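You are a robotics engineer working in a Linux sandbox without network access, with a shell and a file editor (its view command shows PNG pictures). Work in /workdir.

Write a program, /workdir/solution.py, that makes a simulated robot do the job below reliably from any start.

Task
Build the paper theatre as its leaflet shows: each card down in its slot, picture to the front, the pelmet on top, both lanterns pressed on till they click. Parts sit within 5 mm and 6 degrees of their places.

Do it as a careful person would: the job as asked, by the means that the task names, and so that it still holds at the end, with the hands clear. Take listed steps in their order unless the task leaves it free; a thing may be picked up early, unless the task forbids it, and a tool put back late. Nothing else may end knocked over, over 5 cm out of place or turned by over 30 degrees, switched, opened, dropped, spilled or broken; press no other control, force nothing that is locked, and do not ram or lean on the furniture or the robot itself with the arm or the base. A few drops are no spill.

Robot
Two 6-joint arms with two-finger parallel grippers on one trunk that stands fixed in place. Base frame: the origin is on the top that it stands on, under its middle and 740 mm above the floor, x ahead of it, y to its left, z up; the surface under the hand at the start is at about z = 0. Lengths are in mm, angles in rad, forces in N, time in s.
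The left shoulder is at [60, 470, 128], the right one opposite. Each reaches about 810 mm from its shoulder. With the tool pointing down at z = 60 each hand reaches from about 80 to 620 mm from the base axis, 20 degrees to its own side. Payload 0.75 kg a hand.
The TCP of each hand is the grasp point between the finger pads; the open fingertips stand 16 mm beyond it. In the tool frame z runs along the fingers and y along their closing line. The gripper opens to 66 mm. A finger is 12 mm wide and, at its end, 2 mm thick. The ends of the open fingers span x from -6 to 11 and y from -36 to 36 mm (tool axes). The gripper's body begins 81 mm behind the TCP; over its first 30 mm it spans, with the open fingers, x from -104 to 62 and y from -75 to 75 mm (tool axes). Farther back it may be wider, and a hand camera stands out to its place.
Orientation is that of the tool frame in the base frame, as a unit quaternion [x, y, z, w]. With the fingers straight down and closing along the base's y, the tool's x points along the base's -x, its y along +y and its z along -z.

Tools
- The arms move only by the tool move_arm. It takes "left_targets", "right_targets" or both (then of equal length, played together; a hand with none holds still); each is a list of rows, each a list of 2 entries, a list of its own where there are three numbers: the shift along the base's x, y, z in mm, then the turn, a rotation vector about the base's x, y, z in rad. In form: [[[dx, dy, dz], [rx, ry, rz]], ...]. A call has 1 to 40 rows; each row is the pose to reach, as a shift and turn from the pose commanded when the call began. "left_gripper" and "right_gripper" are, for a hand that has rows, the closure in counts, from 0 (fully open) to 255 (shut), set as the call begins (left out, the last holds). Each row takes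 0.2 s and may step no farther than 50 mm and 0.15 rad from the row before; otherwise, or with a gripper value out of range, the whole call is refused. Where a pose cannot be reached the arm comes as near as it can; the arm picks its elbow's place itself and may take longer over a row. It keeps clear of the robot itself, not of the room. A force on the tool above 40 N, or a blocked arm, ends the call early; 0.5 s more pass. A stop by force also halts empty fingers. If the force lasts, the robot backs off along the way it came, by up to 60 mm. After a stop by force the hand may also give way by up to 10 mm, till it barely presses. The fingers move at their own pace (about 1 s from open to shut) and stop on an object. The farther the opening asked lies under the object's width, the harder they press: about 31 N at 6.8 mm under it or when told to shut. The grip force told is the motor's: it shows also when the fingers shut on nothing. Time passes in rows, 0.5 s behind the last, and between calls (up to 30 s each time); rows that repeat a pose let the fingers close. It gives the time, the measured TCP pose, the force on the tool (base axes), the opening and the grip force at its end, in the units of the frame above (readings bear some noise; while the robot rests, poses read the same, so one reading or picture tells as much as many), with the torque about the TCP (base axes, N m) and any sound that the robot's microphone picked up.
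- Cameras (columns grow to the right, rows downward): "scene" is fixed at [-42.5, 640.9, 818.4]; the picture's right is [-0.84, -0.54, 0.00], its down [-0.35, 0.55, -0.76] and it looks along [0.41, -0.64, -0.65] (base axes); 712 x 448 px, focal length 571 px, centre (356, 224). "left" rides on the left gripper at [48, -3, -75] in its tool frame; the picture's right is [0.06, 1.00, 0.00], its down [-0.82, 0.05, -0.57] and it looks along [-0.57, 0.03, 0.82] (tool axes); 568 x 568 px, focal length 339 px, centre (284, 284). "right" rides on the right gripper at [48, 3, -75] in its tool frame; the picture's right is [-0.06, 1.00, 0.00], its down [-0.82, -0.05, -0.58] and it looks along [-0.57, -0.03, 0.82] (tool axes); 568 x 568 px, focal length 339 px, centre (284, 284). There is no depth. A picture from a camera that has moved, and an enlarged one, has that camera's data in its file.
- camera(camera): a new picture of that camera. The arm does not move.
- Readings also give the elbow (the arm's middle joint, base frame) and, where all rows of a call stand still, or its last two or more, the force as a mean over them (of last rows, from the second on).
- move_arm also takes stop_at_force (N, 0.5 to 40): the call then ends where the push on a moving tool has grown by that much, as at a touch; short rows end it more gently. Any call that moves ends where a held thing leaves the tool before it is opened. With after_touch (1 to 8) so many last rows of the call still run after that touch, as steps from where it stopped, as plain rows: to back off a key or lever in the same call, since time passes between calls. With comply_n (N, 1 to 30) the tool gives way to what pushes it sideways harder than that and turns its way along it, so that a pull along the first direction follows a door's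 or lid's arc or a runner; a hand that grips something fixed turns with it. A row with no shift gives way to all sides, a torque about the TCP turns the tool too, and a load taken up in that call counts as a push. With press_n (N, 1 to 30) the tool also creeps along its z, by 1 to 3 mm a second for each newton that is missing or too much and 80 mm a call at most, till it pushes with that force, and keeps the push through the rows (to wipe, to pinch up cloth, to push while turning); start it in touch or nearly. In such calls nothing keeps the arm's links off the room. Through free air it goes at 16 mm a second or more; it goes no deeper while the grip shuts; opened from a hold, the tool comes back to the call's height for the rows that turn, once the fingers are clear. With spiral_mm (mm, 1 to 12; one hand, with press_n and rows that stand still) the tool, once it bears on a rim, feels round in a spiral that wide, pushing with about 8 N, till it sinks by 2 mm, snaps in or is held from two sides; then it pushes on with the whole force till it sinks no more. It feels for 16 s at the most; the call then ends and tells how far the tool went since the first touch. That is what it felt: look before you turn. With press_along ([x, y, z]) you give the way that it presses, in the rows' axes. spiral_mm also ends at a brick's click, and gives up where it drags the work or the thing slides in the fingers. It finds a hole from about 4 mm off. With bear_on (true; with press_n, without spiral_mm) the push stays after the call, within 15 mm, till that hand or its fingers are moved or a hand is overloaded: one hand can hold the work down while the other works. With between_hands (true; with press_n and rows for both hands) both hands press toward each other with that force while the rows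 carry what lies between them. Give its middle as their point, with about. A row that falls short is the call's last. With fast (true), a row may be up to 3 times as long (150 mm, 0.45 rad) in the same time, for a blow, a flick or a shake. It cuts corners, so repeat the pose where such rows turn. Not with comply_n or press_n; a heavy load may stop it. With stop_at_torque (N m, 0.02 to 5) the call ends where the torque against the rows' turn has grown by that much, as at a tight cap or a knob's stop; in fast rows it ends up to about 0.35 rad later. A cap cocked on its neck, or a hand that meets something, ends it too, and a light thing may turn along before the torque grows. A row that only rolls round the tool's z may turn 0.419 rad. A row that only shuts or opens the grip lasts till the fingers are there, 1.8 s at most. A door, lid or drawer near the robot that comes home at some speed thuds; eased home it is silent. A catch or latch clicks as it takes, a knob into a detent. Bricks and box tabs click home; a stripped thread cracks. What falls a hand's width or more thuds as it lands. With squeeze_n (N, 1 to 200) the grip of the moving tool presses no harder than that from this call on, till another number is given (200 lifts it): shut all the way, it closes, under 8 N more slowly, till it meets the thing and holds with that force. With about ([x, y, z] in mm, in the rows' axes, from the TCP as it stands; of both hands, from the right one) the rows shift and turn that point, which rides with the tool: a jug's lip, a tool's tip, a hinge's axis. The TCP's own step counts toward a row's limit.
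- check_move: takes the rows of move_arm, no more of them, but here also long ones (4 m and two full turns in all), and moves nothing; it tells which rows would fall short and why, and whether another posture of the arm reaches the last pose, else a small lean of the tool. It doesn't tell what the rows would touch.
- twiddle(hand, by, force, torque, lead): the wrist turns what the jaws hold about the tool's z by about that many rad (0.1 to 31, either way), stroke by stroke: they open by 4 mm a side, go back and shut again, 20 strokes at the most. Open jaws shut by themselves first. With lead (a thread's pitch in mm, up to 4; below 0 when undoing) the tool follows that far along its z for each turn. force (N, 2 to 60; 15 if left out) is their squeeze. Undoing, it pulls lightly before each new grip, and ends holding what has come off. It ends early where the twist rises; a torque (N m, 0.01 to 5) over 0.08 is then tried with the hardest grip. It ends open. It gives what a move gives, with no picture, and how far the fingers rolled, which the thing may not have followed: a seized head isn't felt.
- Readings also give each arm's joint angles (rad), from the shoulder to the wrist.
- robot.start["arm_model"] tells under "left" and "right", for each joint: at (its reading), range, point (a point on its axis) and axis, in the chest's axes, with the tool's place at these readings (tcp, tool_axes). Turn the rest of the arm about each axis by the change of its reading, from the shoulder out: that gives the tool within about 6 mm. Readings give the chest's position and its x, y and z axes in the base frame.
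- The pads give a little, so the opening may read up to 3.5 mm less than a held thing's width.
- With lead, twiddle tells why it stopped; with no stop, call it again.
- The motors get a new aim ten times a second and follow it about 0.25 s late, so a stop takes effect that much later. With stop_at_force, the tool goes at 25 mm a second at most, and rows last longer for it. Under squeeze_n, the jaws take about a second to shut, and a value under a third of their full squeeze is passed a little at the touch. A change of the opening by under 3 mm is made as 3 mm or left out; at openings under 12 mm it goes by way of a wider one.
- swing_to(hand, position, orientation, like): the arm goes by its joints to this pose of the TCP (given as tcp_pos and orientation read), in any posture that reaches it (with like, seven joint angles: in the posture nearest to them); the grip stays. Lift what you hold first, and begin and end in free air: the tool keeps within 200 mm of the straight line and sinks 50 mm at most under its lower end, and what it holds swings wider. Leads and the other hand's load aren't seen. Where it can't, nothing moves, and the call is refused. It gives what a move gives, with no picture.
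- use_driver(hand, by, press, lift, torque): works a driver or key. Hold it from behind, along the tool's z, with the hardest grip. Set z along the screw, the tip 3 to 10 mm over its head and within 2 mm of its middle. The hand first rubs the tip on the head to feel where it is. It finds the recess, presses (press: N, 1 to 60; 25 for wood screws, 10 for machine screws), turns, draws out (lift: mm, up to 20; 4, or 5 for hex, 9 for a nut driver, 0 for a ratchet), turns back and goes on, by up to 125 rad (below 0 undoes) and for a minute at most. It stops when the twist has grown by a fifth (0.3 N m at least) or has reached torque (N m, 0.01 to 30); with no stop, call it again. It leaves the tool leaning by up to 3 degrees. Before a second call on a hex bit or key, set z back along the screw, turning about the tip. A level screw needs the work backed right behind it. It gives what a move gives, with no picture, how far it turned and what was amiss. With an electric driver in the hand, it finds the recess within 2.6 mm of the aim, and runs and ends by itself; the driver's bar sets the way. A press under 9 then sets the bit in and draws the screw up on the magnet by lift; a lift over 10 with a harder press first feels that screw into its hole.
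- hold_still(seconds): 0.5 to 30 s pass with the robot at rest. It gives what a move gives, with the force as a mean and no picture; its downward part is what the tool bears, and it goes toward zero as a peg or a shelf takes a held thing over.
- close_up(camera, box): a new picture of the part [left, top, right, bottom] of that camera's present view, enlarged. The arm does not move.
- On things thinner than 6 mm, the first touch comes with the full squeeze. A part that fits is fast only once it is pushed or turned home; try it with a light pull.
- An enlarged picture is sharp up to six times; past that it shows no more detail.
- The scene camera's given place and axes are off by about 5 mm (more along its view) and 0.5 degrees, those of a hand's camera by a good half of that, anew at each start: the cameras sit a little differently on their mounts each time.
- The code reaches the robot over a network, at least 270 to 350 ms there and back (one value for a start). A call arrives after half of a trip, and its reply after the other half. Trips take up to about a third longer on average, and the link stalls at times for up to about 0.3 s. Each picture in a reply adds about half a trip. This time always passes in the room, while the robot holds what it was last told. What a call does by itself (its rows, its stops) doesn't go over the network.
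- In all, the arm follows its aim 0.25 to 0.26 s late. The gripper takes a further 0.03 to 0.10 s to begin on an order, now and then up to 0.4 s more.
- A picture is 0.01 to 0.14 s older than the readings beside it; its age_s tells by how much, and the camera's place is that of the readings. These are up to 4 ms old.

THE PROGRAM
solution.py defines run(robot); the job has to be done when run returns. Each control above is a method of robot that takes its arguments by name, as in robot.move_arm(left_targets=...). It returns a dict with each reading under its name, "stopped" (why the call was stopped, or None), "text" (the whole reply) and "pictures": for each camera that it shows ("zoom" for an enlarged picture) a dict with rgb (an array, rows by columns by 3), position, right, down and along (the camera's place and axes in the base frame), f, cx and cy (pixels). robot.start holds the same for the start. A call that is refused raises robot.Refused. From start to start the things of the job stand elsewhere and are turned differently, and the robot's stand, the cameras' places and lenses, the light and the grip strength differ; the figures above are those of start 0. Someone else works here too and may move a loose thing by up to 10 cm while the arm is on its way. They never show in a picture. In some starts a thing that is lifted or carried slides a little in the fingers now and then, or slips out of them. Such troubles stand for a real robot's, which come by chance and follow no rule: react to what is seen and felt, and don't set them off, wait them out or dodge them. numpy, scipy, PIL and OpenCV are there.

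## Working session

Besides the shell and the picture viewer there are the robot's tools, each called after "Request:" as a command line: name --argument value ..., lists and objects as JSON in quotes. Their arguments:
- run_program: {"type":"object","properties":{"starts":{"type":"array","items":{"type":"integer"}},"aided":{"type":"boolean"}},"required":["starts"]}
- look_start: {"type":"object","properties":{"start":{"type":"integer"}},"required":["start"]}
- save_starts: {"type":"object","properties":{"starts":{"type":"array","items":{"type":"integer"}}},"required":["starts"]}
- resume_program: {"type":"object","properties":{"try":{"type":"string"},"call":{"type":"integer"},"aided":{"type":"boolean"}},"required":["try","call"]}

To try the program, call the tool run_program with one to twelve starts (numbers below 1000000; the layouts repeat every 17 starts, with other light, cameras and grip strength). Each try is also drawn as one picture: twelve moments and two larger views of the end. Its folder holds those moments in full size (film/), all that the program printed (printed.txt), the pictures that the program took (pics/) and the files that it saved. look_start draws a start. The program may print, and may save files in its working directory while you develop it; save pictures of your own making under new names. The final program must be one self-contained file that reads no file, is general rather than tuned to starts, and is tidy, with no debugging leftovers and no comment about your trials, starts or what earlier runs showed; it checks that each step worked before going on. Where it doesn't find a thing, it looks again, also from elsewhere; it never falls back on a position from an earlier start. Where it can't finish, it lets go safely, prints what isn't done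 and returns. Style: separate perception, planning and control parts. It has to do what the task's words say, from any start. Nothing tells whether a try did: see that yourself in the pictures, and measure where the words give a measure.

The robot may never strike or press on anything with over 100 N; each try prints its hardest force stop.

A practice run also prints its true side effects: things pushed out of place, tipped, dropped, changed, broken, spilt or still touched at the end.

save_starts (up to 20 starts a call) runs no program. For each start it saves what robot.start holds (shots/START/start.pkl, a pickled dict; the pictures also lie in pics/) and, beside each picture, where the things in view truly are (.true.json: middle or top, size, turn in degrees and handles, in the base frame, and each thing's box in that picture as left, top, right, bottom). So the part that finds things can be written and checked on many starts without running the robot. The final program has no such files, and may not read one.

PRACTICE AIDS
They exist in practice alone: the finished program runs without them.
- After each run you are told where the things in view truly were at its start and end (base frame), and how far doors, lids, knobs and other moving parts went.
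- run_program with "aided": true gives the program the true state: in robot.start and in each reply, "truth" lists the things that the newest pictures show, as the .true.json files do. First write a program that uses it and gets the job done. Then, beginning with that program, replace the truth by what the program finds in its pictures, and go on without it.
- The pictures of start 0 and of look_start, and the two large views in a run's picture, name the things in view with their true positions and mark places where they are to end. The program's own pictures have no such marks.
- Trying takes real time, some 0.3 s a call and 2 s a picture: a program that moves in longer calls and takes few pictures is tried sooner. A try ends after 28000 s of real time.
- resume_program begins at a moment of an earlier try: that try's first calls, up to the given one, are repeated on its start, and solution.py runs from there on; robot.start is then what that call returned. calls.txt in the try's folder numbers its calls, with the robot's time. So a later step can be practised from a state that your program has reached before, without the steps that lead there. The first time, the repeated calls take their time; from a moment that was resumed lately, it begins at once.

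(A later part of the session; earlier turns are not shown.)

```bash
cd /workdir && cat src/h_control.py src/i_crew.py src/k_build.py
```

```text
# ======================================================================================================
# Control: the arms, their grippers and their cameras
# ======================================================================================================

PLAY = np.array([0.002, 0.017, 0.007, 0.002, 0.003, 0.002])   # how far friction lets each joint trail its aim
ROW_SHIFT, ROW_TURN, MOST_ROWS = 48.0, 0.14, 40
SINKING_DRAG = 8.0    # N: the most that friction alone shows of upward force while a hand sinks


class Link:
    """The robot, its latest readings and the clicks that it has heard."""

    def __init__(self, robot):
        self.robot, self.readings, self.clicks = robot, robot.start, 0

    def call(self, name, **arguments):
        try:
            reply = getattr(self.robot, name)(**arguments)
        except self.robot.Refused as refusal:
            raise Trouble(f'the robot refused a call: {refusal}') from refusal
        if 'left_tcp_pos' in reply:
            self.readings = reply
        self.clicks += any(sound in str(reply.get('heard')) for sound in ('click', 'snap'))
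        note('HEARD', reply['heard']) if reply.get('heard') else None
        return reply


def camera_pose(picture):
    axes = np.c_[picture['right'], picture['down'], picture['along']]
    return pose(picture['position'], Rotation.from_matrix(axes).as_matrix())


class Arm:
    """One arm. Its poses are true ones: it makes up for its calibration and for the friction in its joints."""

    def __init__(self, link, side):
        start = link.robot.start
        self.link, self.side = link, side
        self.chain = Chain(start['arm_model'][side], pose(start['chest position']))
        self.lens = View(start['pictures'][side], None)
        self.calibration = Calibration(self.chain, inverse(self.told_tool()) @ camera_pose(start['pictures'][side]))
        self.aim = self.joints
        self.sag = np.zeros(6)

    def read(self, name):
        return np.array(self.link.readings[f'{self.side}_{name}'])

    def told_tool(self):
        return pose(self.read('tcp_pos'), Rotation.from_quat(self.read('orientation')).as_matrix())

    @property
    def joints(self):
        """The joint angles, worked out from the tool's pose, which is read more finely."""
        angles = self.read('joint angles')[self.chain.moving]
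        solved = self.chain.solve(self.told_tool(), angles)
        return angles if solved is None else solved

    @property
    def tool(self):
        return self.calibration.tool(self.joints)

    @property
    def opening(self):
        return float(self.read('gripper_width'))

    def look(self, points=None, margin=20.0):
        """A new view, enlarged to these points if any are given."""
        camera = self.calibration.camera(self.joints)
        if points is None:
            return View(self.link.call('camera', camera=self.side)['pictures'][self.side], camera)
        pixels = self.lens.pixels(apply(inverse(camera), points + margin * unit(points - points.mean(0))))
        half = np.clip(np.ptp(pixels, axis=0).max() / 2, self.lens.size[0] / 10, self.lens.size[0] / 2)
        middle = np.clip((pixels.min(0) + pixels.max(0)) / 2, half, self.lens.size - half)
        corners = [int(value) for value in np.r_[middle - half, middle + half]]
        return View(self.link.call('close_up', camera=self.side, box=corners)['pictures']['zoom'], camera)

    def rows_between(self, start, end):
        """Joint aims from one to the other, no farther apart than rows may be."""
        for count in itertools.count(1):
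            aims = np.linspace(start, end, count + 1)
            tools = [self.chain.forward(aim) for aim in aims]
            steps = np.array([gap(*pair) for pair in zip(tools, tools[1:])]).reshape(-1, 2, 3)
            if (np.linalg.norm(steps, axis=2) < [ROW_SHIFT, ROW_TURN]).all():
                return list(aims[1:])

    def send(self, aims, **options):
        """Commands these joint aims, in as many calls as it takes."""
        rows = [row for start, end in zip([self.aim] + aims, aims) for row in self.rows_between(start, end)]
        for first in range(0, len(rows), MOST_ROWS):
            origin, batch = self.chain.forward(self.aim), rows[first:first + MOST_ROWS]
            targets = [gap(origin, self.chain.forward(row)).reshape(2, 3).tolist() for row in batch]
            reply = self.link.call('move_arm', **{f'{self.side}_targets': targets}, **options)
            self.aim = self.joints if reply['stopped'] else batch[-1]
            if reply['stopped']:
                break
        return reply

    def closure(self, opening):
        if opening is None:
            return {}
        return {f'{self.side}_gripper': int(np.clip(round(255 * (1 - opening / FULL_OPENING)), 0, 255))}

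    def grip(self, opening, rows=2, **options):
        self.send([self.aim] * rows, **self.closure(opening), **options)

    def drive(self, path, free=True, rest=1, **options):
        """Takes the joints through these angles, leading each by its play. In free air it learns how they sag."""
        joints, aims = self.joints, []
        lead = np.clip((self.aim - joints - self.sag) / PLAY, -1, 1)
        for goal in path:
            before, lead = lead, np.where(np.abs(goal - joints) > 0.0005, np.sign(goal - joints), lead)
            if not aims and np.abs((lead - before) * PLAY).max() > 0.01:
                aims.append(joints + self.sag + lead * PLAY)
            aims.append(goal + self.sag + lead * PLAY)
            joints = goal
        reply = self.send(aims + aims[-1:] * rest, **options)
        if reply['stopped']:
            raise Trouble(f'the {self.side} arm was {reply["stopped"]}')
        if free:
            self.sag = self.sag + 0.7 * np.where(np.abs(lead) == 1, joints - self.joints, 0)

    def follow(self, tools, step=40.0, **options):
        """Moves the tool through these poses in straight lines."""
        self.drive(straight(self.calibration, self.joints, tools, step), **options)

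    def nudge(self, point, shift, rotvec=(0, 0, 0)):
        """Shifts a point that rides with the tool. The wrist follows turns only coarsely, so none is added unasked."""
        command, jacobian = self.chain.jacobian(self.aim)
        at = self.calibration.tool(self.aim) @ pose(point)
        slopes = np.array([gap(at, self.calibration.tool(self.aim + step) @ pose(point))[:3]
                           for step in 1e-3 * np.linalg.inv(jacobian).T]).T * 1e3
        change = np.r_[np.linalg.solve(slopes[:, :3], shift - slopes[:, 3:] @ rotvec), rotvec]
        aim = self.chain.solve(nudged(command, change), self.aim)
        if aim is None:
            raise Trouble(f'the {self.side} arm cannot reach that far')
        rows = list(np.linspace(self.aim, aim, int(np.linalg.norm(shift) / 2.5) + 2)[1:])
        return self.send(rows + [aim])

    def miss(self, tool, point):
        """The shift and turn that would bring the tool, at a point that rides with it, to this pose."""
        return gap(self.tool @ pose(point), tool @ pose(point))

    def sidle(self, shift, across):
        """Makes good a shift along one direction by way of the waist, which moves most finely."""
        tangent = unit(np.cross(Z, self.tool[:3, 3] - self.chain.points[0]))
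        step = np.clip(shift / (tangent @ across), -4, 4)
        self.nudge(FINGERTIP, tangent * (step + 0.3 * np.sign(step)))

    def trim(self, tool, point, across, leeway=(0.02, 0.02, 0.02)):
        """Comes down close to a pose, turned as that within the leeway, and sets it right along one direction."""
        self.follow([shifted(tool, Z * 3)], step=12)
        for _ in range(10):
            miss = self.miss(tool, point)
            note('    trim', miss * [1, 1, 1, 57, 57, 57])
            turns = np.abs(miss[3:]) / leeway
            if turns.max() > 1 or miss[2] < -3.5:
                self.nudge(point, miss[:3] * [0.8, 0.8, 0.6 * (miss[2] < -1.5)], miss[3:] * (turns > 0.6))
            elif abs(miss[:3] @ across) > 0.6:
                self.sidle(miss[:3] @ across, across)
            else:
                break

    def bears(self):
        return self.read('contact_force')[2] > SINKING_DRAG

    def lower(self, point, target, slack=1.0, steer=0.0):
        """Lowers a point that rides with the tool to a target, or till it bears on something. Gives what is left."""
        now, lag = apply(self.tool, point), 0.0
        stride = max(3.0, 0.01 * np.linalg.norm(now[:2] - self.chain.points[0, :2]))
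        for _ in range(int((now[2] - target[2]) / stride) + 8):
            if now[2] < target[2] + 0.8 or lag > 1.5 * slack * stride:
                break
            step = min(stride, now[2] - target[2] + 1)
            stopped = self.nudge(point, np.r_[steer * (target - now)[:2], -step])['stopped']
            before, now = now, apply(self.tool, point)
            lag = np.inf if stopped else max(0.0, lag + step + now[2] - before[2]) * self.bears()
            note('    lower', now - target, lag, self.read('contact_force'))
        return now[2] - target[2]

    def press(self, point, target, force):
        """Presses a point that rides with the tool down toward a target, till this force or a click."""
        clicks = self.link.clicks
        for _ in range(22):
            miss = target - apply(self.tool, point)
            if self.link.clicks > clicks or self.read('contact_force')[2] > SINKING_DRAG + force or miss[2] > 0:
                break
            if self.nudge(point, np.r_[miss[:2] - np.clip(miss[:2], -0.4, 0.4), -1.3])['stopped']:
                break
            note('    press', apply(self.tool, point) - target, self.opening, self.read('contact_force'))
# ======================================================================================================
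# The job: both arms together, and getting to know the table
# ======================================================================================================

SURVEY_VIEWS = 7
LOOKOUTS = [('right', 290, -110), ('left', 290, 110), ('right', 330, -330), ('left', 330, 330)]


def note(*words):
    pass


def persist(action, tries=3):
    """Does something again if it runs into trouble."""
    for _ in range(tries - 1):
        try:
            return action()
        except Trouble as trouble:
            note('AGAIN', trouble)
    return action()


class Crew:
    """Both arms, and what they know of the table."""

    def __init__(self, robot):
        self.link = Link(robot)
        self.arms = {side: Arm(self.link, side) for side in ARM_SIGN}
        self.world = World()

    def calibrations(self):
        return {side: arm.calibration for side, arm in self.arms.items()}

    def other(self, arm):
        return self.arms['left' if arm.side == 'right' else 'right']

    def arm_beside(self, where):
        return self.arms['left' if where[1, 3] > self.world.stage.pose[1, 3] else 'right']

    def hiders(self, viewer, *without):
        """What may stand in this arm's line of sight."""
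        other = self.other(viewer)
        return (self.world.solids(self.world.stage, *without) + [TRUNK] + finger_solids(viewer.tool, viewer.opening)
                + hand_solids(other.tool, other.opening))

    def rise(self, arm):
        high = raised(arm.tool, self.world.ceiling())
        if high[2, 3] - arm.tool[2, 3] > 15:
            arm.follow([shifted(arm.tool, Z * 15), high], step=25, free=False)

    def park(self, arm):
        parked = pose([280, ARM_SIGN[arm.side] * 480, 290], np.c_[-X, Y, -Z])
        self.travel(arm, posture(arm.calibration, parked), make_way=False, rest=0)

    def travel(self, arm, goal, opening=FULL_OPENING, make_way=True, rest=4):
        """Takes an empty hand over everything to this posture; the other arm makes way if it must."""
        if goal is None:
            raise Trouble(f'the {arm.side} arm cannot reach that far')
        for tries_left in (2, 1, 0):
            path, other = route(self.world, arm.calibration, arm.joints, goal), self.other(arm)
            passed = np.vstack([arm_points(arm.calibration, joints) for joints in path[::2] + [goal]])
            if make_way and not apart(passed, arm_points(other.calibration, other.joints)):
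                self.park(other)
            arm.sag = np.zeros(6)
            try:
                arm.drive(path, rest=rest, **arm.closure(opening))
                break
            except Trouble:
                if not tries_left or arm.joints[2] > STRETCHED + 0.25:
                    raise
        if np.abs(arm.miss(arm.calibration.tool(goal), FINGERTIP) / spread(45, 12)).max() > 1:
            raise Trouble(f'the {arm.side} arm did not get where it was sent')

    def viewers(self, edges, solids=()):
        """Brings the hands' cameras, one after the other, to see these edges. Yields each arm."""
        nearer = self.arm_beside(pose(edges.points.mean(0)))
        for arm in (nearer, self.other(nearer)):
            goal = next(vantages(self.world, arm.calibration, edges, list(solids), elevations=(38, 50, 62)), None)
            if goal is not None:
                self.travel(arm, goal)
                yield arm

    def stage_seen(self, arm, hiders):
        """The stage's pose as this arm's camera has it, or None. It is searched for widely if it has been moved."""
        stage = self.world.stage
        found = find_stage(arm.look(stage.solid.corners, 10), stage.pose, hiders, 6)
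        return find_stage(arm.look(), stage.pose, hiders, 110) if found is None else found


class Survey:
    """Finds the stage, learns the arms' errors from it, and finds the racks."""

    def __init__(self, crew):
        self.crew, self.world = crew, crew.world

    def discover_stage(self):
        for side, x, y in LOOKOUTS:
            arm, near = self.crew.arms[side], placement(x, y, 0, STAGE_TOP)
            tool = looking(arm.calibration, near[:3, 3], 35 * ARM_SIGN[side], 68, 430, 8)
            self.crew.travel(arm, posture(arm.calibration, tool))
            found = discover_stage(arm.look(), near)
            if found is not None:
                return level(found)
        raise Trouble('the stage is nowhere in sight')

    def calibrate(self, arm, stage):
        """Learns the arm's errors from views of the stage. Gives the stage's pose as this arm has it."""
        calibration, sightings, mounted, misses = arm.calibration, [], False, itertools.count()
        for goal in survey_postures(self.world, calibration, ARM_SIGN[arm.side], stage):
            self.crew.travel(arm, goal)
            view, joints = arm.look(), arm.joints
            mounted = mounted or calibration.learn_mount(view, arm.opening)
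            view.camera = calibration.camera(joints)
            seen = sight_stage(view, stage, finger_solids(arm.tool, arm.opening)) if mounted else None
            if seen is None:
                note('not seen', mounted)
                if next(misses) > 4:
                    break
                continue
            sightings.append((joints, *seen))
            stage, misfits = calibration.learn_arm(sightings, stage)
            if misfits.max() > 25:
                raise Trouble('the stage has been moved')
            if len(sightings) == SURVEY_VIEWS:
                note('calibrate', arm.side, stage[:3, 3], misfits)
                return stage
        raise Trouble(f'the {arm.side} camera does not see the stage well enough')

    def find_racks(self):
        racks = {}
        for side, aside in (('left', 240), ('right', -240), ('left', 400), ('right', -400)):
            arm, near = self.crew.arms[side], self.world.stage.pose @ pose([20, aside, RACK_TOP - STAGE_TOP])
            goal = next(vantages(self.world, arm.calibration, RACK.rim.moved(near), []), None)
            if goal is None:
                continue
            self.crew.travel(arm, goal)
            view = arm.look()
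            found, share, number = max([(*find_board(view, rack_edges(number), near, 160, 21), number)
                                        for number in {0, 1} - set(racks)], key=lambda entry: entry[1])
            note('rack', number, found[:3, 3], share)
            if share > 0.5:
                racks[number] = Thing(RACK, level(found, RACK_TOP))
            if len(racks) == 2:
                return racks
        raise Trouble('the racks are not in sight')

    def calibrate_arms(self):
        """Calibrates both arms by the stage, which must stand still meanwhile. Gives its pose."""
        right, left = self.crew.arms['right'], self.crew.arms['left']
        for arm in (right, left):
            arm.calibration.adopt(np.zeros(18))
        self.crew.park(left)
        stage = self.calibrate(right, self.discover_stage())
        last_post = right.joints
        stage_for_left = self.calibrate(left, stage)
        left.calibration.base = stage @ inverse(stage_for_left) @ left.calibration.base
        self.crew.travel(right, last_post)
        if find_stage(right.look(), stage, finger_solids(right.tool, right.opening), 4) is None:
            raise Trouble('the stage has been moved')
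        return stage

    def carry_out(self):
        world = self.world
        world.stage = Thing(STAGE, persist(self.calibrate_arms))
        world.things.append(world.stage)
        racks = persist(self.find_racks)
        world.cards = [Thing(card, pose([*slot, 0]), racks[rack]) for card, rack, slot, _ in CARD_STEPS]
        world.pelmet = Thing(PELMET, pose(PELMET_SLOT), racks[1])
        world.things += [racks[0], racks[1], *world.cards, world.pelmet]
        world.surveyed = True
# ======================================================================================================
# The job: the leaflet's steps
# ======================================================================================================

FAULTS = (Trouble, ArithmeticError, LookupError, ValueError, cv2.error)


class Builder:
    def __init__(self, robot):
        self.crew = Crew(robot)
        self.world = self.crew.world
        self.lanterns = []    # those that were last seen loose

    def find_stage_again(self):
        stage = self.world.stage
        for arm in self.crew.viewers(Edges.of([ring(130, 0)], 15).moved(stage.pose)):
            found = self.crew.stage_seen(arm, self.crew.hiders(arm))
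            if found is not None:
                stage.local = level(found)
                return
        raise Trouble('the stage is nowhere in sight')

    def find_card_again(self, card):
        for arm in self.crew.viewers(card.kind.edges.moved(card.pose), self.world.solids(card, card.board)):
            view = arm.look(card.solid.corners, 40)
            share = find_standing(view, card.kind, card.pose, self.crew.hiders(arm, card), reach=10)[1]
            note('again', card.kind.name, share)
            if share and share > 0.5:
                return
        raise Trouble(f'the {card.kind.name} is no longer in its slot')

    def spot_lantern(self):
        """Looks for a loose lantern: where one was last, then before the pelmet's rack and the stage."""
        world, crew = self.world, self.crew
        world.things = [thing for thing in world.things if thing.kind is not LANTERN or thing.board is world.stage]
        taken = [thing.pose[:3, 3] for thing in world.things if thing.kind is LANTERN]
        places = [lantern.pose[:3, 3] for lantern in self.lanterns if lantern.board is None][:1]
        places += [apply(world.pelmet.board.pose, [x, y, 0]) for x, y in ((-80, 0), (-140, 90), (-120, -90))]
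        places += [apply(world.stage.pose, [x, y, 0]) for x, y in ((-130, -50), (0, -50), (-130, 80))]
        for place in places:
            arm = crew.arm_beside(pose(place))
            goal = next(vantages(world, arm.calibration, Edges.of([ring(70, 0) + place], 15), [], elevations=(50, 62)), None)
            if goal is None:
                continue
            crew.travel(arm, goal)
            found = [Thing(LANTERN, where) for where in find_lanterns(arm.look(), world.floors_at, place, 200)
                     if all(np.linalg.norm(where[:3, 3] - peg) > 12 for peg in taken)]
            if found:
                world.things += found
                self.lanterns = sorted(found, key=lambda one: (not upright(one.pose), np.linalg.norm(one.pose[:3, 3] - place)))
                return self.lanterns[0]
        raise Trouble('a lantern is nowhere in sight')

    def attempt(self, handling):
        """Carries a handling out. Gives what went wrong, if anything did, once the hand is free again."""
        try:
            return handling.carry_out()
        except FAULTS as fault:
            note('FAULT', fault, _traceback.format_exc()[-400:] if not isinstance(fault, Trouble) else '')
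            handling.abandon()
            return fault

    def fit_lantern(self, peg):
        for _ in range(9):
            lantern = self.spot_lantern()
            if not upright(lantern.pose):
                fault = self.attempt(Righting(self.crew, lantern)) or Trouble('a lantern does not stand up')
                continue
            fault = self.attempt(LanternErrand(self.crew, lantern, pose([*peg, 0])))
            if fault is None:
                return
            if lantern.board is not None:
                break
            self.find_stage_again()
        raise fault

    def fit_card(self, errand, card, place):
        for _ in range(3):
            fault = self.attempt(errand(self.crew, card, pose(place)))
            if fault is None:
                return
            self.find_stage_again()
            self.find_card_again(card)
        raise fault

    def steps(self):
        """The leaflet's steps: what each is called, and what does it."""
        cards = [(card.name, lambda i=i, slot=slot: self.fit_card(CardErrand, self.world.cards[i], [*slot, 0]))
                 for i, (card, _, _, slot) in enumerate(CARD_STEPS)]
        return ([('lantern', functools.partial(self.fit_lantern, peg)) for peg in PEGS] + cards
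                + [('pelmet', lambda: self.fit_card(PelmetErrand, self.world.pelmet, PELMET_PLACE))])

    def build(self):
        left = self.steps()
        try:
            Survey(self.crew).carry_out()
            while left:
                left[0][1]()
                left.pop(0)
        except FAULTS as fault:
            note('GIVE UP', _traceback.format_exc()[-600:])
            print(f'Stopped: {fault}. Not done: {", ".join(name for name, _ in left)}.')
        else:
            print('The theatre is built.')


def run(robot):
    Builder(robot).build()
```

```bash
cd /workdir && cut -c1-170 runs/029_start19/notes.txt | grep -v "    lower\|    trim\|    press" | tail -60; echo ------; cut -c1-170 runs/029_start20/notes.txt | tail -30
```

```text
[117]   lantern [ 280.16 -300.45   24.  ] [-0.16 -0.99  0.  ] -0.38
[117]   lantern [ 387.91 -222.53   24.  ] [-0.87  0.5   0.  ] 0.24
[117] plan lantern right tilt 35.00 0.00
[117] righting [ 161.82 -156.98    2.07] [-0.   -0.26  0.97]
[120]   sighted [ -5.61   3.44 -16.  ] 0.96
[120] FAULT a lantern is not where it was 
[125]   lantern [ 203.56 -250.09   24.  ] [ 1.   -0.01  0.  ] 0.88
[125]   lantern [ 282.05 -298.44   24.  ] [-0.16 -0.99  0.  ] -0.51
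[125]   lantern [ 387.3  -222.15   24.  ] [-0.84  0.54  0.  ] 0.24
[125] plan lantern right tilt 35.00 0.00
[125] righting [ 161.82 -156.98    2.07] [-0.   -0.26  0.97]
[128]   sighted [ -5.87   3.35 -16.  ] 0.94
[128] FAULT a lantern is not where it was 
[133]   lantern [ 204.25 -251.08   24.  ] [1.   0.03 0.  ] 0.87
[133]   lantern [ 281.33 -301.46   24.  ] [-0.17 -0.98  0.  ] -0.50
[133]   lantern [ 387.38 -222.86   24.  ] [-0.88  0.47  0.  ] 0.24
[133] plan lantern right tilt 35.00 0.00
[133] righting [ 161.82 -156.98    2.07] [-0.   -0.26  0.97]
[136]   sighted [ -6.15   3.86 -16.  ] 0.94
[136] FAULT a lantern is not where it was 
[141]   lantern [ 203.39 -250.62   24.  ] [1.   0.02 0.  ] 0.86
[141]   lantern [ 281.67 -296.09   24.  ] [-0.14 -0.99  0.  ] -0.41
[141]   lantern [ 387.44 -222.67   24.  ] [-0.85  0.53  0.  ] 0.24
[141] plan lantern right tilt 35.00 0.00
[141] righting [ 161.82 -156.98    2.07] [-0.   -0.26  0.97]
[144]   sighted [ -5.18   3.22 -16.  ] 0.95
[144] FAULT a lantern is not where it was 
[149]   lantern [ 204.31 -250.31   24.  ] [1.   0.05 0.  ] 0.86
[149]   lantern [ 279.81 -299.02   24.  ] [-0.23 -0.97  0.  ] -0.39
[149]   lantern [ 386.08 -222.06   24.  ] [-0.86  0.5   0.  ] 0.24
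[149] plan lantern right tilt 35.00 0.00
[149] righting [ 161.82 -156.98    2.07] [-0.   -0.26  0.97]
[152]   sighted [ -6.37   2.56 -16.  ] 0.97
[152] FAULT a lantern is not where it was 
[157]   lantern [ 203.64 -250.35   24.  ] [1.   0.04 0.  ] 0.86
[157]   lantern [ 281.9  -299.09   24.  ] [-0.22 -0.97  0.  ] -0.49
[157]   lantern [ 386.62 -222.15   24.  ] [-0.87  0.49  0.  ] 0.20
[157] plan lantern right tilt 35.00 0.00
[157] righting [ 161.82 -156.98    2.07] [-0.   -0.26  0.97]
[160]   sighted [ -5.85   3.23 -16.  ] 0.94
[160] FAULT a lantern is not where it was 
[162] GIVE UP ceback (most recent call last):
  File "solution.py", line 2130, in build
    left[0][1]()
    ~~~~~~~~~~^^
  File "solution.py", line 2107, in fit_lantern
    raise fault
  File "solution.py", line 2089, in attempt
    return handling.carry_out()
           ~~~~~~~~~~~~~~~~~~^^
  File "solution.py", line 1659, in carry_out
    self.take()
    ~~~~~~~~~^^
  File "solution.py", line 1617, in take
    self.sight_lantern()
    ~~~~~~~~~~~~~~~~~~^^
  File "solution.py", line 1598, in sight_lantern
    raise Trouble('a lantern is not where it was')
<run_path>.Trouble: a lantern is not where it was

------
[741]     lower [ 2.03 -2.32  1.01] 5.85 [ 5.7 -5.5 10.5]
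[742]     lower [ 2.66 -2.9   1.29] 8.14 [ 5.6 -3.8 11.6]
[743]     lower [ 3.52 -4.75  8.  ] 6.54 [ 9.1 -8.9 15.3]
[744]     lower [ 2.94 -4.99  8.44] 13.30 [ 9.4 -8.  17.9]
[745]   held [-0.45  3.56 -0.95  2.03  0.11 -0.3 ] 0.70
[745]   home [ 2.4  -1.03  7.85 -0.05 -0.26  0.38]
[746] FAULT the night sky does not go in 
[750]     trim [ 1.05 -0.66 -3.01 -0.04 -0.2   0.14]
[751]     trim [-0.2  -2.31 -1.48 -0.04 -0.14 -0.06]
[752]     lower [0.12 2.04 6.91] 0.00 [ 2.2 -0.9  6.6]
[753]     lower [0.49 1.83 2.75] 0.00 [ 2.  -0.6  6.1]
[754]     lower [ 1.02  1.93 -0.18] 0.00 [ 2.5 -1.1  7.2]
[755]     lower [2.93 0.34 6.45] 4.52 [ 3.7  1.9 12.3]
[756]     lower [ 3.2  -1.75  6.79] 9.24 [ 4.1  1.6 15.5]
[760]   stage [-0.04  0.73  0.97 -0.06  0.16 -0.15] 1.00 126
[762] again night sky 0.03
[765] again night sky 0.22
[765] GIVE UP line 2130, in build
    left[0][1]()
    ~~~~~~~~~~^^
  File "solution.py", line 2120, in <lambda>
    cards = [(card.name, lambda i=i, slot=slot: self.fit_card(CardErrand, self.world.cards[i], [*slot, 0]))
                                                ~~~~~~~~~~~~~^^^^^^^^^^^^^^^^^^^^^^^^^^^^^^^^^^^^^^^^^^^^^
  File "solution.py", line 2115, in fit_card
    self.find_card_again(card)
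    ~~~~~~~~~~~~~~~~~~~~^^^^^^
  File "solution.py", line 2062, in find_card_again
    raise Trouble(f'the {card.kind.name} is no longer in its slot')
<run_path>.Trouble: the night sky is no longer in its slot
```

View /workdir/runs/029_start20/film.png

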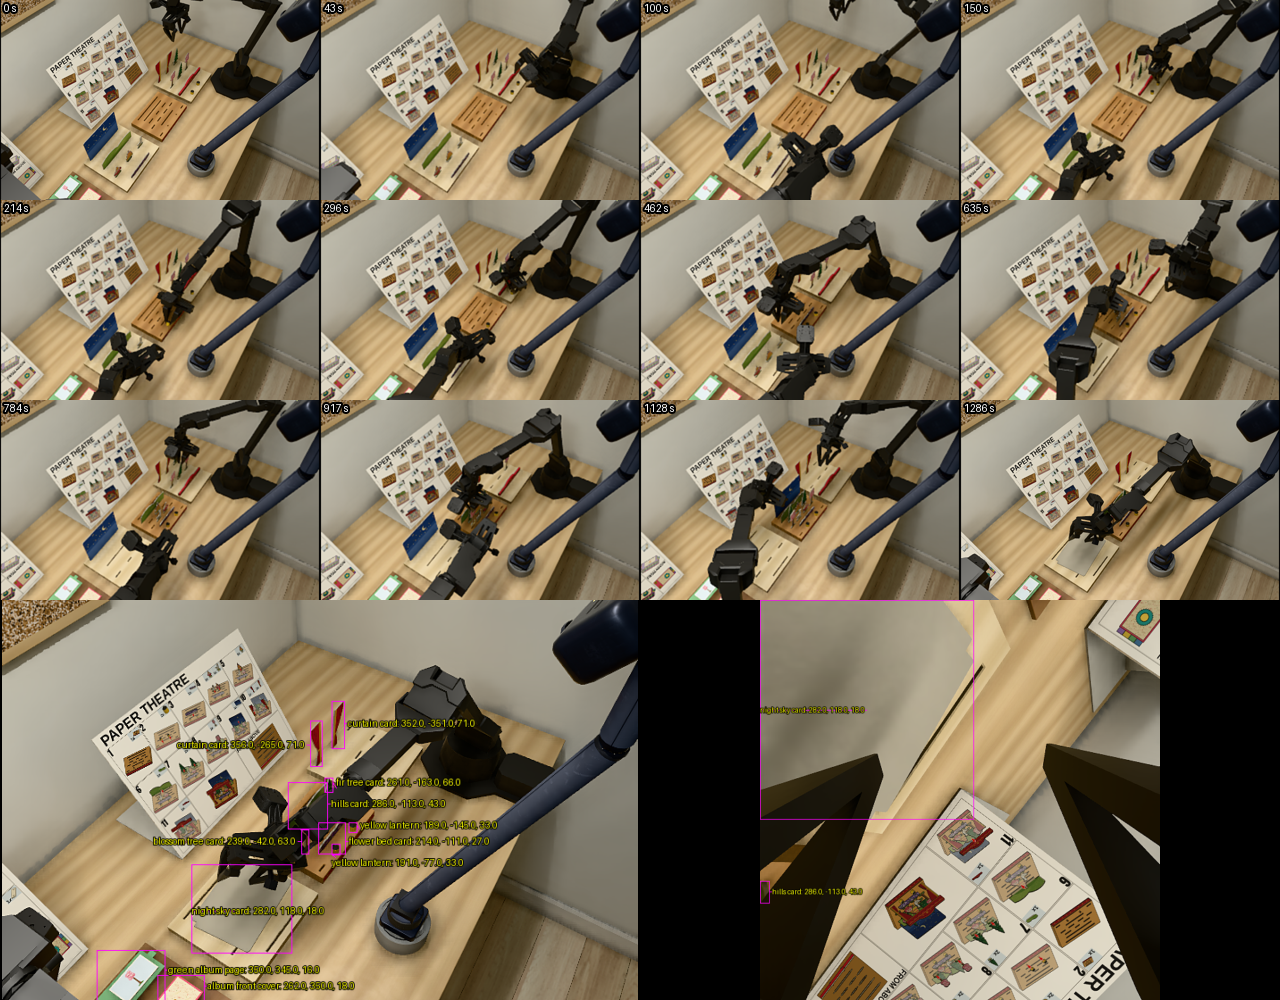

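```bash
cd /workdir && cat src/f_percept2.py src/e_vision.py
```

```text
def ramp(values, start, end):
    return np.clip((values - start) / (end - start), 0, 1)


class LanternView:
    """How much each pixel of a view looks like a lantern's yellow body, and like its black cap, from -1 to 1."""

    def __init__(self, view):
        self.view, self.scale = view, int(np.ceil(1000 / view.focal))
        enlarged = cv2.resize(cv2.GaussianBlur(view.rgb, (0, 0), 0.5), None, fx=self.scale, fy=self.scale)
        red, green, blue = (enlarged.transpose(2, 0, 1) + 3) / float(np.percentile(view.rgb[..., 0], 90))
        yellow = np.minimum.reduce([ramp(blue / green, 0.56, 0.34), ramp(np.abs(green / red - 0.8), 0.24, 0.14),
                                    ramp(green - blue, 0.1, 0.22)])
        self.vivid = (yellow > 0.5) & (green - blue > 0.3)    # the boards' shaded sides are a duller yellow
        self.looks = [2 * yellow - 1, 2 * ramp(red, 0.55, 0.3) - 1]

    def spots(self):
        """The middles of the yellow patches."""
        _, _, stats, middles = cv2.connectedComponentsWithStats(self.vivid.astype(np.uint8))
        return (middles[1:][stats[1:, cv2.CC_STAT_AREA] > 12 * self.scale ** 2] + 0.5) / self.scale

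    def cover(self, where):
        """For the body and the cap of a lantern at this pose: the sum of the looks that it covers, and its area."""
        relative = inverse(self.view.camera) @ where
        outlines = [self.scale * self.view.pixels(apply(relative, points)).clip(-100, 700)
                    for points in [LANTERN.body] + LANTERN.cap]
        low = np.floor(np.vstack(outlines).min(0)) - 2
        size = (np.vstack(outlines).max(0) + 3 - low).astype(int)
        masks = np.zeros((2, size[1], size[0]), np.uint8)
        for index in (0, 1, 2) if inverse(relative)[2, 3] > LANTERN.body[:, 2].max() else (1, 2, 0):
            hull = cv2.convexHull(np.round((outlines[index] - low - 0.5) * 16).astype(np.int32))
            for layer, mask in enumerate(masks):
                cv2.fillConvexPoly(mask, hull, int(layer == min(index, 1)), cv2.LINE_8, 4)
        seen = [cv2.warpAffine(looks, np.c_[np.eye(2), -low], size) for looks in self.looks]
        return (masks * seen).sum((1, 2), float) / self.scale ** 2, masks.sum((1, 2)) / self.scale ** 2


def climb(score, steps):
    """The values near zero that score best."""
    simplex = np.r_[np.zeros((1, len(steps))), np.diag(steps)]
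    options = {'initial_simplex': simplex, 'xatol': 0.02, 'fatol': np.inf, 'maxfev': 300}
    return minimize(lambda values: -score(values), simplex[0], method='Nelder-Mead', options=options).x


def resting(x, y, floor, heading=None):
    """The pose of a lantern with the middle of its body here: standing, or lying with its cap this way."""
    if heading is None:
        return pose([x, y, floor])
    return placement(x, y, heading, floor + LANTERN.thickness / 2) @ pose(-X * 7, turn(Y * np.pi / 2))


def fit_resting(looks, x, y, floor):
    """The pose of a lantern that rests near here, and how well it explains the picture."""
    def lying(heading):
        return lambda change: resting(x + change[0], y + change[1], floor, heading + change[2] / 10)

    def gain(where):
        return looks.cover(where)[0].sum()

    guesses = sorted(map(lying, np.arange(12) * np.pi / 6), key=lambda guess: -gain(guess(np.zeros(3))))
    poses = [guess(climb(lambda change: gain(guess(change)), [2, 2, 2])) for guess in guesses[:2]]
    change = climb(lambda change: gain(resting(x + change[0], y + change[1], floor)), [2, 2])
    best = max(poses + [resting(x + change[0], y + change[1], floor)], key=gain)
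    gains, areas = looks.cover(best)
    return best, ((gains + 0.1 * areas.sum()) / (areas + 0.1 * areas.sum())).min()


def find_lanterns(view, floors_at, near, reach):
    """The poses of the lanterns that rest within this reach of a point, the clearest first."""
    looks, found = LanternView(view), []
    for spot, floor in itertools.product(looks.spots(), (STAGE_TOP, RACK_TOP, 0.0)):
        point = view.point_at(spot, floor + 7)
        if floor in floors_at(point) and np.linalg.norm((point - near)[:2]) < reach:
            found.append(fit_resting(looks, *point[:2], floor))
            note('  lantern', apply(found[-1][0], Z * 7), found[-1][0][:3, 2], found[-1][1])
    poses = []
    for where, share in sorted(found, key=lambda entry: -entry[1]):
        if share > 0.3 and all(np.linalg.norm(where[:3, 3] - other[:3, 3]) > 15 for other in poses):
            poses.append(where)
    return poses


def find_held_lantern(views, tool, hold):
    """The pose of a lantern in the tool's frame, and how well it explains the views."""
    looks, pinch = [LanternView(view) for view in views], pose(apply(inverse(hold), FINGERTIP) + Z * 4)

    def slid(change):
        return hold @ pinch @ pose(change[:3], turn(X * change[3] / 10)) @ inverse(pinch)

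    def gain(change):
        covered = [each.cover(tool @ slid(change))[0][0] / pixels_per_mm(each.view, tool @ hold) ** 2 for each in looks]
        return sum(covered) - 0.3 * change @ change

    change = climb(gain, [1, 1.5, 1.5, 1])
    change += climb(lambda more: gain(change + more), [0.4] * 4)
    gains, areas = looks[0].cover(tool @ slid(change))
    return slid(change), gains[0] / areas[0]


def find_peg(view, near):
    """How far a peg stands from where it is expected, across the line of sight."""
    right = unit(np.cross(apply(inverse(near), view.camera[:3, 3]), -Z)) * PEG_RADIUS
    sides = Edges.of([[right + Z, right + Z * 7], [Z * 7 - right, Z - right]], 0.5)
    fit = refine([sight_of(view, sides, near)], spread([0.7, 0.7, 0.01], 0.001), radius=pixels_per_mm(view, near))
    note('  peg', fit.unknowns[:2], fit.shares[0])
    return near[:3, :3] @ fit.unknowns[:3] * (fit.shares[0] > 0.6)
# ======================================================================================================
# Perception: fitting known outlines to pictures
# ======================================================================================================

BARE_CARD = np.array([1.0, 0.83, 0.6], np.float32)   # the colour of unpainted card; any paint is darker in a channel
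DIRECTIONS = 16


class View:
    """A picture and the pose of the camera that took it."""

    def __init__(self, picture, camera):
        self.rgb = picture['rgb'].astype(np.float32)
        smooth = cv2.GaussianBlur(self.rgb, (0, 0), 0.7)
        hue = np.clip((smooth[..., 1] + 3) / (smooth[..., 0] + 3), 0.5, 1) ** 3
        green = cv2.GaussianBlur((self.rgb[..., 1] / 150) ** 2.2, (0, 0), 0.7)    # as light, in which blur shifts no edge
        self.tones = np.dstack([(smooth / BARE_CARD).min(2), 250 * green, 250 * hue])
        self.focal, self.centre = picture['f'], np.array([picture['cx'], picture['cy']])
        self.size = np.array(self.rgb.shape[1::-1])
        self.camera = camera
        self.maps = {}

    def pixels(self, local):
        """Where points of the camera's frame appear."""
        return self.centre + self.focal * local[..., :2] / np.maximum(local[..., 2:], 1.0)

    def project(self, points):
        return self.pixels(apply(inverse(self.camera), points))

    def point_at(self, pixel, height):
        """The point at this height that a pixel shows."""
        ray = self.camera[:3, :3] @ np.r_[(pixel - self.centre) / self.focal, 1]
        return self.camera[:3, 3] + ray * (height - self.camera[2, 3]) / ray[2]

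    def holds(self, pixels, border=4):
        return ((pixels > border) & (pixels < self.size - border)).all(-1)

    def trace(self, edges, relative):
        """The pixels of edges that have this pose in the camera's frame, and the normals toward their bright side."""
        pixels = self.pixels(apply(relative, edges.points))
        along = unit(self.pixels(apply(relative, edges.points + 0.1 * edges.along)) - pixels)
        return pixels, along[:, ::-1] * [-1, 1]

    def edge_maps(self, tone, shrink):
        """For each direction, how much the shrunk picture brightens that way, smeared a little."""
        if (tone, shrink) not in self.maps:
            small = cv2.resize(self.tones[..., tone], None, fx=1 / shrink, fy=1 / shrink, interpolation=cv2.INTER_AREA)
            down, right = np.gradient(small) / (cv2.dilate(small, np.ones((5, 5))) + 25)
            maps = self.maps[tone, shrink] = []
            for angle in np.arange(DIRECTIONS) * 2 * np.pi / DIRECTIONS:
                cos, sin = np.cos(angle), np.sin(angle)
                rise = (right * cos + down * sin - 0.7 * np.abs(down * cos - right * sin) - 0.01) / 0.06
                maps.append(cv2.GaussianBlur(np.clip(rise, 0, 1).astype(np.float32), (0, 0), 1.0))
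        return self.maps[tone, shrink]

    def search(self, outlines, tones, reach, shrink=1):
        """Slides each traced outline over the picture. Gives for each its best score and shift."""
        reach = int(np.ceil(reach / shrink))
        side = 2 * reach + 1
        maps = {tone: [np.pad(edge_map, side) for edge_map in self.edge_maps(tone, shrink)] for tone in set(tones)}
        found = []
        for pixels, normals in outlines:
            inside = self.holds(pixels, (1 - reach) * shrink)
            corners = np.floor(pixels[inside] / shrink).astype(int) + side - reach
            turns = np.round(np.arctan2(*normals[inside].T[::-1]) * DIRECTIONS / (2 * np.pi)).astype(int)
            scores = np.zeros((side, side), np.float32)
            for (column, row), tone, direction in zip(corners, tones[inside], turns % DIRECTIONS):
                scores += maps[tone][direction][row:row + side, column:column + side]
            row, column = np.unravel_index(scores.argmax(), scores.shape)
            found.append((scores[row, column] / max(len(pixels), 1), (np.array([column, row]) - reach) * shrink))
        return found

    def contrast(self, pixels, normal, offsets):
        """How sharply the colour changes, in whatever way, at these offsets along a normal from each pixel."""
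        colour = np.log(cv2.GaussianBlur(self.rgb, (0, 0), 0.6) + 12)
        sideways = normal[::-1] * [1, -1]
        probes = pixels[:, None] + offsets[:, None] * normal - 0.5
        change = sum(sign * cv2.remap(colour, (probes + 0.7 * sign * normal + k * sideways).astype(np.float32), None,
                                      cv2.INTER_CUBIC, borderMode=cv2.BORDER_REPLICATE)
                     for k in (-1.5, 0, 1.5) for sign in (1, -1)) / 3
        strength = np.linalg.norm(change, axis=2) + 2 * change.std(axis=2)
        return strength / (strength.max(1, keepdims=True) + 0.1)

    def snap(self, edges, pixels, normals, radius):
        """How far along each normal the picture's own edge lies, and whether there is one."""
        offsets = np.arange(-2 * radius - 2, 2 * radius + 2.01, 0.25)
        probes = pixels[:, None] + offsets[:, None] * normals[:, None] - 0.5
        sideways = (normals[:, ::-1] * [1, -1])[:, None]
        profile = sum(cv2.remap(self.tones, (probes + k * sideways).astype(np.float32), None, cv2.INTER_CUBIC,
                                borderMode=cv2.BORDER_REPLICATE) for k in (-1, 0, 1))[np.arange(len(edges)), :, edges.tone] / 3
        bright = profile.max(1, keepdims=True)
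        raw, profile = profile / (bright + 15), np.maximum(profile, edges.floor[:, None] * bright) / (bright + 15)
        rise, offsets = np.maximum(profile[:, 8:] - profile[:, :-8], 0), offsets[4:-4]
        peak = np.arange(len(edges)), (rise * np.exp(-0.5 * (offsets / radius) ** 2)).argmax(1)
        weight = rise ** 2 * (np.abs(offsets - offsets[peak[1]][:, None]) <= 1.6) + 1e-12
        cut_off = (profile - raw)[peak] / ((profile - raw + 0.01)[peak] + rise[peak])    # shifts a blurred edge
        return (weight * offsets).sum(1) / weight.sum(1) - 1.2 * cut_off, rise[peak] > 0.07


@dataclass
class Sight:
    """Edges in a view. `place` maps the unknowns to the edges' pose in the camera's frame."""
    view: View
    edges: Edges
    place: object

    def trace(self, unknowns):
        return self.view.trace(self.edges, self.place(unknowns))

    def pixels(self, unknowns):
        return self.view.pixels(apply(self.place(unknowns), self.edges.points))


@dataclass
class Fit:
    unknowns: np.ndarray
    doubt: np.ndarray    # the covariance of the unknowns
    shares: list         # for each sight, the share of its points that lie on an edge of the picture


def descend(misses, unknowns, spreads, noise):
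    """A few robust Gauss-Newton steps, with a prior about zero."""
    for _ in range(4):
        miss = misses(unknowns)
        slopes = np.array([misses(unknowns + step) - miss for step in np.diag(spreads * 1e-3)]).T * 1e3
        weight = 1 / (noise ** 2 + miss ** 2)
        doubt = np.linalg.inv(slopes.T @ (weight[:, None] * slopes) + np.eye(len(spreads)))
        unknowns = unknowns - spreads * (doubt @ (slopes.T @ (weight * miss) + unknowns / spreads))
    return unknowns, doubt * np.outer(spreads, spreads)


def refine(sights, spreads, unknowns=None, radius=4.0):
    """Draws the edges onto those of the pictures, from about this many pixels away."""
    spreads = np.asarray(spreads, float)
    unknowns = np.zeros(len(spreads)) if unknowns is None else unknowns
    for radius in np.r_[np.geomspace(radius, 1.5, 5), 1.5]:
        targets = []
        for sight in sights:
            pixels, normals = sight.trace(unknowns)
            offsets, strong = sight.view.snap(sight.edges, pixels, normals, radius)
            targets.append((pixels + offsets[:, None] * normals, normals, strong & sight.view.holds(pixels)))

        def misses(values):
            return [((sight.pixels(values) - pixels) * normals).sum(1)[used]
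                    for sight, (pixels, normals, used) in zip(sights, targets)]

        unknowns, doubt = descend(lambda values: np.concatenate(misses(values)), unknowns, spreads, radius / 2.5)
    shares = [(np.abs(miss) < 1.5).sum() / max(sight.view.holds(sight.pixels(unknowns)).sum(), 1)
              for sight, miss in zip(sights, misses(unknowns))]
    return Fit(unknowns, doubt, shares)


def locate(sight, spreads, guesses, reach, shrink=1, tries=1):
    """Searches round each guess of the unknowns, within this many pixels, and refines the most promising."""
    spreads, fits = np.asarray(spreads, float), []
    found = sight.view.search([sight.trace(guess) for guess in guesses], sight.edges.tone, reach, shrink)
    for index in np.argsort([-score for score, _ in found])[:tries]:
        guess = np.asarray(guesses[index], float)
        targets = sight.pixels(guess) + found[index][1]
        step, _ = descend(lambda values: (sight.pixels(guess + values) - targets).ravel(),
                          np.zeros(len(spreads)), spreads, 2.0 * reach)
        fits.append(refine([sight], spreads, guess + step, 2.5 * shrink + 1.5))
    return max(fits, key=lambda fit: fit.shares[0] * sight.view.holds(sight.pixels(fit.unknowns)).sum())
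```

```bash
cd /workdir && awk '/plan night sky/{f=1} f' runs/029_start20/notes.txt | cut -c1-130 | head -150
```

```text
[578] plan night sky left tilt 32.00 155.80
[582]     lower [-0.12 -0.05 30.59] 0.00 [ 1.7 -1.1  6.7]
[583]     lower [-0.1  -0.31 26.39] 0.00 [ 2.  -0.3  6.8]
[584]     lower [ 0.11 -0.11 22.25] 0.00 [ 2.7 -0.4  8.3]
[585]     lower [-0.18 -0.23 18.13] 0.00 [2.6 0.3 6.9]
[586]     lower [-0.09 -0.36 13.09] 0.00 [ 2.  -0.6  7.6]
[587]     lower [-1.34  0.03 10.49] 0.00 [ 3.3 -1.   7.5]
[588]     lower [-0.81 -0.5   5.51] 0.00 [ 2.8 -1.   7. ]
[589]     lower [-0.39 -0.82  2.37] 0.00 [ 3.1 -0.8  7. ]
[590]     lower [-0.54 -0.69 -1.54] 0.00 [ 1.9 -1.6  7.6]
[591] gripped 2.10 [-0.32  0.65  2.05  0.19 -0.49  0.61]
[594]   plane [ 0.76 -0.4   0.39] 0.48 235
[595]   stage [-1.32 -1.    0.14 -0.04  0.25 -0.16] 0.91 213
[597]   stage [ 1.03  0.73  0.44 -0.03  0.05 -0.01] 0.65 85
[598]   held [-0.55 -0.16 -1.65  0.49  0.24 -0.14] 0.99
[599]     trim [ 1.71  1.18 -1.83 -0.21 -0.19  0.17]
[600]     trim [-0.7   0.05 -2.24 -0.15 -0.11  0.15]
[601]     trim [-0.71 -0.15 -2.44 -0.15 -0.11  0.15]
[602]     trim [-0.71 -0.26 -2.74 -0.15 -0.11  0.14]
[603]     trim [-0.52 -0.05 -2.95 -0.15 -0.11  0.14]
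[604]     lower [ 0.67 -0.18  7.3 ] 0.00 [ 14.4 -19.8   3.6]
[605]     lower [ 1.28 -1.66  6.2 ] 0.00 [ 10.9 -13.9   2.4]
[606]     lower [ 0.31 -1.63  1.92] 0.00 [ 11.2 -15.5   3.4]
[607]     lower [ 0.74 -1.5   0.5 ] 0.00 [ 11.4 -17.5   5. ]
[608]     lower [ 2.22 -2.67  6.27] 0.00 [ 11.4 -14.5   7.3]
[609]     lower [ 2.51 -1.29  1.89] 1.89 [ 11.6 -15.7   8.2]
[610]     lower [ 2.25 -2.09  2.51] 5.40 [ 12.9 -16.5   9.4]
[611]     lower [ 0.98 -2.77  2.71] 9.11 [ 12.6 -17.1  11. ]
[612]   held [ 0.74 -2.05  1.22 -0.98 -0.18 -0.18] 0.98
[612]   home [ 1.46 -4.31  4.52 -3.17 -1.3  -0.4 ]
[615]   plane [-0.8   0.35  0.12] 0.51 236
[616]   stage [ 1.12 -2.99 -0.15 -0.07  0.24 -0.75] 0.91 216
[618]   stage [ 3.63 -1.47 -0.01 -0.03  0.07 -1.89] 0.63 84
[619]   held [ 0.82 -1.28  2.15  1.99 -0.24 -0.  ] 0.55
[620]     trim [ 0.18  0.83 -5.46 -0.15  0.11  0.29]
[621]     trim [ 0.77  0.15 -2.05 -0.06  0.21  0.39]
[622]     trim [-1.39 -0.68 -2.47  0.08  0.36  0.35]
[623]     trim [-1.18 -1.19 -2.27  0.08  0.36  0.36]
[624]     trim [-0.88 -1.18 -2.48  0.08  0.36  0.36]
[625]     trim [ 0.89 -0.35 -2.78  0.09  0.21  0.4 ]
[626]     trim [ 0.71 -0.02 -3.21  0.2   0.26  0.31]
[627]     trim [ 0.81 -0.22 -3.31  0.19  0.26  0.31]
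[628]     trim [ 0.16 -0.79 -3.38  0.17  0.24  0.23]
[629]     lower [ 0.93 -0.04 10.74] 0.00 [ 13.  -20.6   5.1]
[630]     lower [ 1.72 -1.67 11.17] 0.00 [ 11.2 -18.9   6.8]
[631]     lower [ 1.64 -3.29 11.68] 6.84 [  9.3 -14.4   8.1]
[632]     stroke [ 0.7  -2.54  7.57]
[633]     stroke [-0.63 -0.58  7.5 ]
[634]     stroke [-0.35 -0.07  7.37]
[635]     stroke [ 1.3  -0.47  6.8 ]
[636]     stroke [ 1.05 -1.91  7.06]
[637]     stroke [-1.22 -0.61  7.49]
[640]   plane [-0.3   0.12  0.17] 0.40 235
[641]   stage [ 0.36  0.11 -0.   -0.07  0.23  0.01] 0.90 215
[643]   stage [ 3.72 -1.45  0.34 -0.05  0.07 -1.93] 0.62 80
[644]   held [ 0.82  4.51 -1.5   2.66 -0.29 -0.13] 0.58
[645]     trim [ 1.2   1.41 -4.67  0.22  0.29  0.07]
[646]     trim [-0.1   1.3  -3.38  0.49 -0.06  0.1 ]
[647]     lower [ 1.86 -4.77 11.74] 6.72 [  6.9 -11.9  13.8]
[648]     stroke [ 1.2  -5.16  6.95]
[649]     stroke [-0.21 -3.73  7.28]
[650]     stroke [-0.05 -3.8   7.39]
[651]     stroke [ 1.75 -5.2   6.61]
[652]     stroke [ 1.64 -5.81  6.56]
[653]     stroke [ 0.18 -5.39  6.78]
[656]   plane [-0.43  0.66  0.29] 0.40 227
[657]   stage [-0.08  0.45  0.07 -0.04  0.22  0.03] 0.90 215
[659]   stage [ 3.87 -1.69  0.37 -0.03  0.06 -1.91] 0.64 75
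[660]   held [ 1.27  5.43 -3.24  3.4  -0.37 -0.04] 0.54
[661]     trim [ 0.14 -0.04 -5.46 -0.12  0.07 -0.06]
[662]     trim [-0.23  0.51 -2.19  0.04  0.04 -0.1 ]
[663]     lower [-0.35 -3.97 11.02] 7.17 [ 5.6 -6.5 11.9]
[664]     stroke [-0.63 -5.66  6.24]
[665]     stroke [-2.17 -4.71  6.38]
[666]     stroke [-1.98 -4.49  6.37]
[667]     stroke [-0.06 -4.27  5.82]
[668]     stroke [-0.24 -5.33  5.93]
[669]     stroke [-2.15 -4.6   6.35]
[672]   plane [-0.54  0.54  0.11] 0.41 220
[673]   stage [-0.    0.12  0.13 -0.02  0.23  0.03] 0.90 215
[675]   stage [ 3.84  0.94  0.21 -0.02  0.06 -1.86] 0.58 57
[676]   held [ 1.45  8.26 -3.3   3.44 -0.45 -0.01] 0.52
[677]     trim [-0.3   0.8  -4.62  0.24  0.17 -0.2 ]
[678]     trim [ 0.07 -0.01 -2.16  0.15  0.16 -0.01]
[679]     lower [ 0.6  -2.8  10.42] 6.58 [ 4.6 -4.9 10.9]
[680]     lower [ 1.35 -5.26 10.63] 13.09 [ 4.2 -5.2 13.2]
[681]     stroke [ 0.42 -6.17  5.83]
[682]     stroke [-0.94 -5.03  6.33]
[683]     stroke [-0.86 -4.71  6.32]
[684]     stroke [ 1.38 -6.63  5.52]
[685]     stroke [ 0.68 -7.09  5.45]
[686]     stroke [-1.42 -5.41  5.97]
[689]   plane [-0.37  0.14  0.6 ] 0.53 210
[690]   stage [ 0.05  0.17  0.05 -0.05  0.23  0.04] 0.90 215
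[692]   stage [ 4.23 -0.17  0.22 -0.02  0.05 -1.88] 0.42 48
[693]   held [-0.55  6.84 -7.04  2.21  0.02 -0.41] 0.97
[694]     trim [ 0.92  0.41 -3.74  0.12  0.34  0.24]
[695]     trim [ 1.91  0.12 -0.05 -0.1  -0.01  0.23]
[696]     trim [-0.57 -1.02  0.84 -0.09 -0.05  0.16]
[697]     lower [2.82 0.34 3.9 ] 0.00 [ 1.4 -2.3  7.9]
[698]     lower [ 3.57 -0.9   3.97] 4.97 [ 2.3 -3.2  9.6]
[699]     lower [ 4.2  -3.35  4.22] 10.18 [ 3.5 -3.9 11.6]
[700]     stroke [ 3.09 -4.44 -0.27]
[701]     stroke [ 1.37 -2.15 -0.28]
[702]     stroke [ 1.38 -1.87 -0.32]
[703]     stroke [ 4.11 -2.95 -0.6 ]
[704]     stroke [ 4.02 -3.51 -0.53]
[705]     stroke [ 0.18 -2.29 -0.2 ]
[708]   plane [ 1.06 -0.17  1.63] 0.65 196
[709]   stage [-0.07  0.1   0.22 -0.04  0.22  0.03] 0.90 215
[711]   stage [ 1.45  3.53  0.62 -0.03  0.03 -0.04] 0.61 46
[712]   held [ 0.07  9.51 -2.41  3.99  0.12 -0.35] 0.67
[713]     trim [ 1.2   0.73 -1.3  -0.08 -0.15  0.44]
[714]     trim [-0.29 -0.53 -1.35 -0.09 -0.22  0.29]
[715]     lower [-1.1  -0.12  8.99] 0.00 [ 10.7 -13.5   1.5]
[716]     lower [-0.59 -0.77  7.93] 0.00 [ 5.9 -8.   1.3]
[717]     lower [ 0.22 -1.75  6.86] 0.00 [ 5.3 -6.5  3.7]
[718]     lower [-0.22 -1.32  3.89] 0.00 [ 3.7 -5.2  4.2]
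[719]     lower [ 0.09 -2.48  3.63] 0.00 [ 3.1 -2.7  7. ]
[720]     lower [ 0.67 -3.46  3.97] 4.97 [ 1.8 -1.5  9.2]
[721]     lower [ 1.41 -5.04  4.03] 10.00 [ 2.8 -2.4 10.2]
[722]     stroke [-0.31 -5.39 -0.67]
[723]     stroke [-1.97 -2.7  -0.76]
[724]     stroke [-1.96 -2.61 -0.54]
[725]     stroke [-1.06 -3.65 -0.61]
[726]     stroke [-1.25 -4.48 -0.54]
[727]     stroke [-3.54 -3.31 -0.21]
[730]   plane [-0.73 -0.32  0.01] 0.64 180
[731]   stage [-0.01 -0.04  0.23 -0.04  0.23  0.  ] 0.90 215
[733]   stage [ 1.45  2.96  0.4  -0.03  0.03  0.32] 0.55 33
[734]   held [-0.95 -1.67 -1.36  0.04  0.21 -0.41] 0.71
[735]     trim [-0.21 -1.05 -3.64 -0.19  0.08  0.01]
[736]     trim [-0.59 -1.19 -1.73 -0.29 -0.09 -0.17]
[737]     lower [0.6  0.38 3.05] 0.00 [ 1.2 -2.2  6. ]
[738]     lower [ 0.88 -0.3   0.81] 0.00 [ 2.5 -1.5  7.7]
[739]     lower [ 1.26 -0.99  0.92] 1.92 [ 3.8 -3.7  9.1]
[740]     lower [ 1.82 -1.47  0.93] 3.85 [ 3.7 -2.6 10.7]
[741]     lower [ 2.03 -2.32  1.01] 5.85 [ 5.7 -5.5 10.5]
[742]     lower [ 2.66 -2.9   1.29] 8.14 [ 5.6 -3.8 11.6]
[743]     lower [ 3.52 -4.75  8.  ] 6.54 [ 9.1 -8.9 15.3]
[744]     lower [ 2.94 -4.99  8.44] 13.30 [ 9.4 -8.  17.9]
[745]   held [-0.45  3.56 -0.95  2.03  0.11 -0.3 ] 0.70
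[745]   home [ 2.4  -1.03  7.85 -0.05 -0.26  0.38]
[746] FAULT the night sky does not go in 
[750]     trim [ 1.05 -0.66 -3.01 -0.04 -0.2   0.14]
[751]     trim [-0.2  -2.31 -1.48 -0.04 -0.14 -0.06]
[752]     lower [0.12 2.04 6.91] 0.00 [ 2.2 -0.9  6.6]
[753]     lower [0.49 1.83 2.75] 0.00 [ 2.  -0.6  6.1]
[754]     lower [ 1.02  1.93 -0.18] 0.00 [ 2.5 -1.1  7.2]
[755]     lower [2.93 0.34 6.45] 4.52 [ 3.7  1.9 12.3]
```

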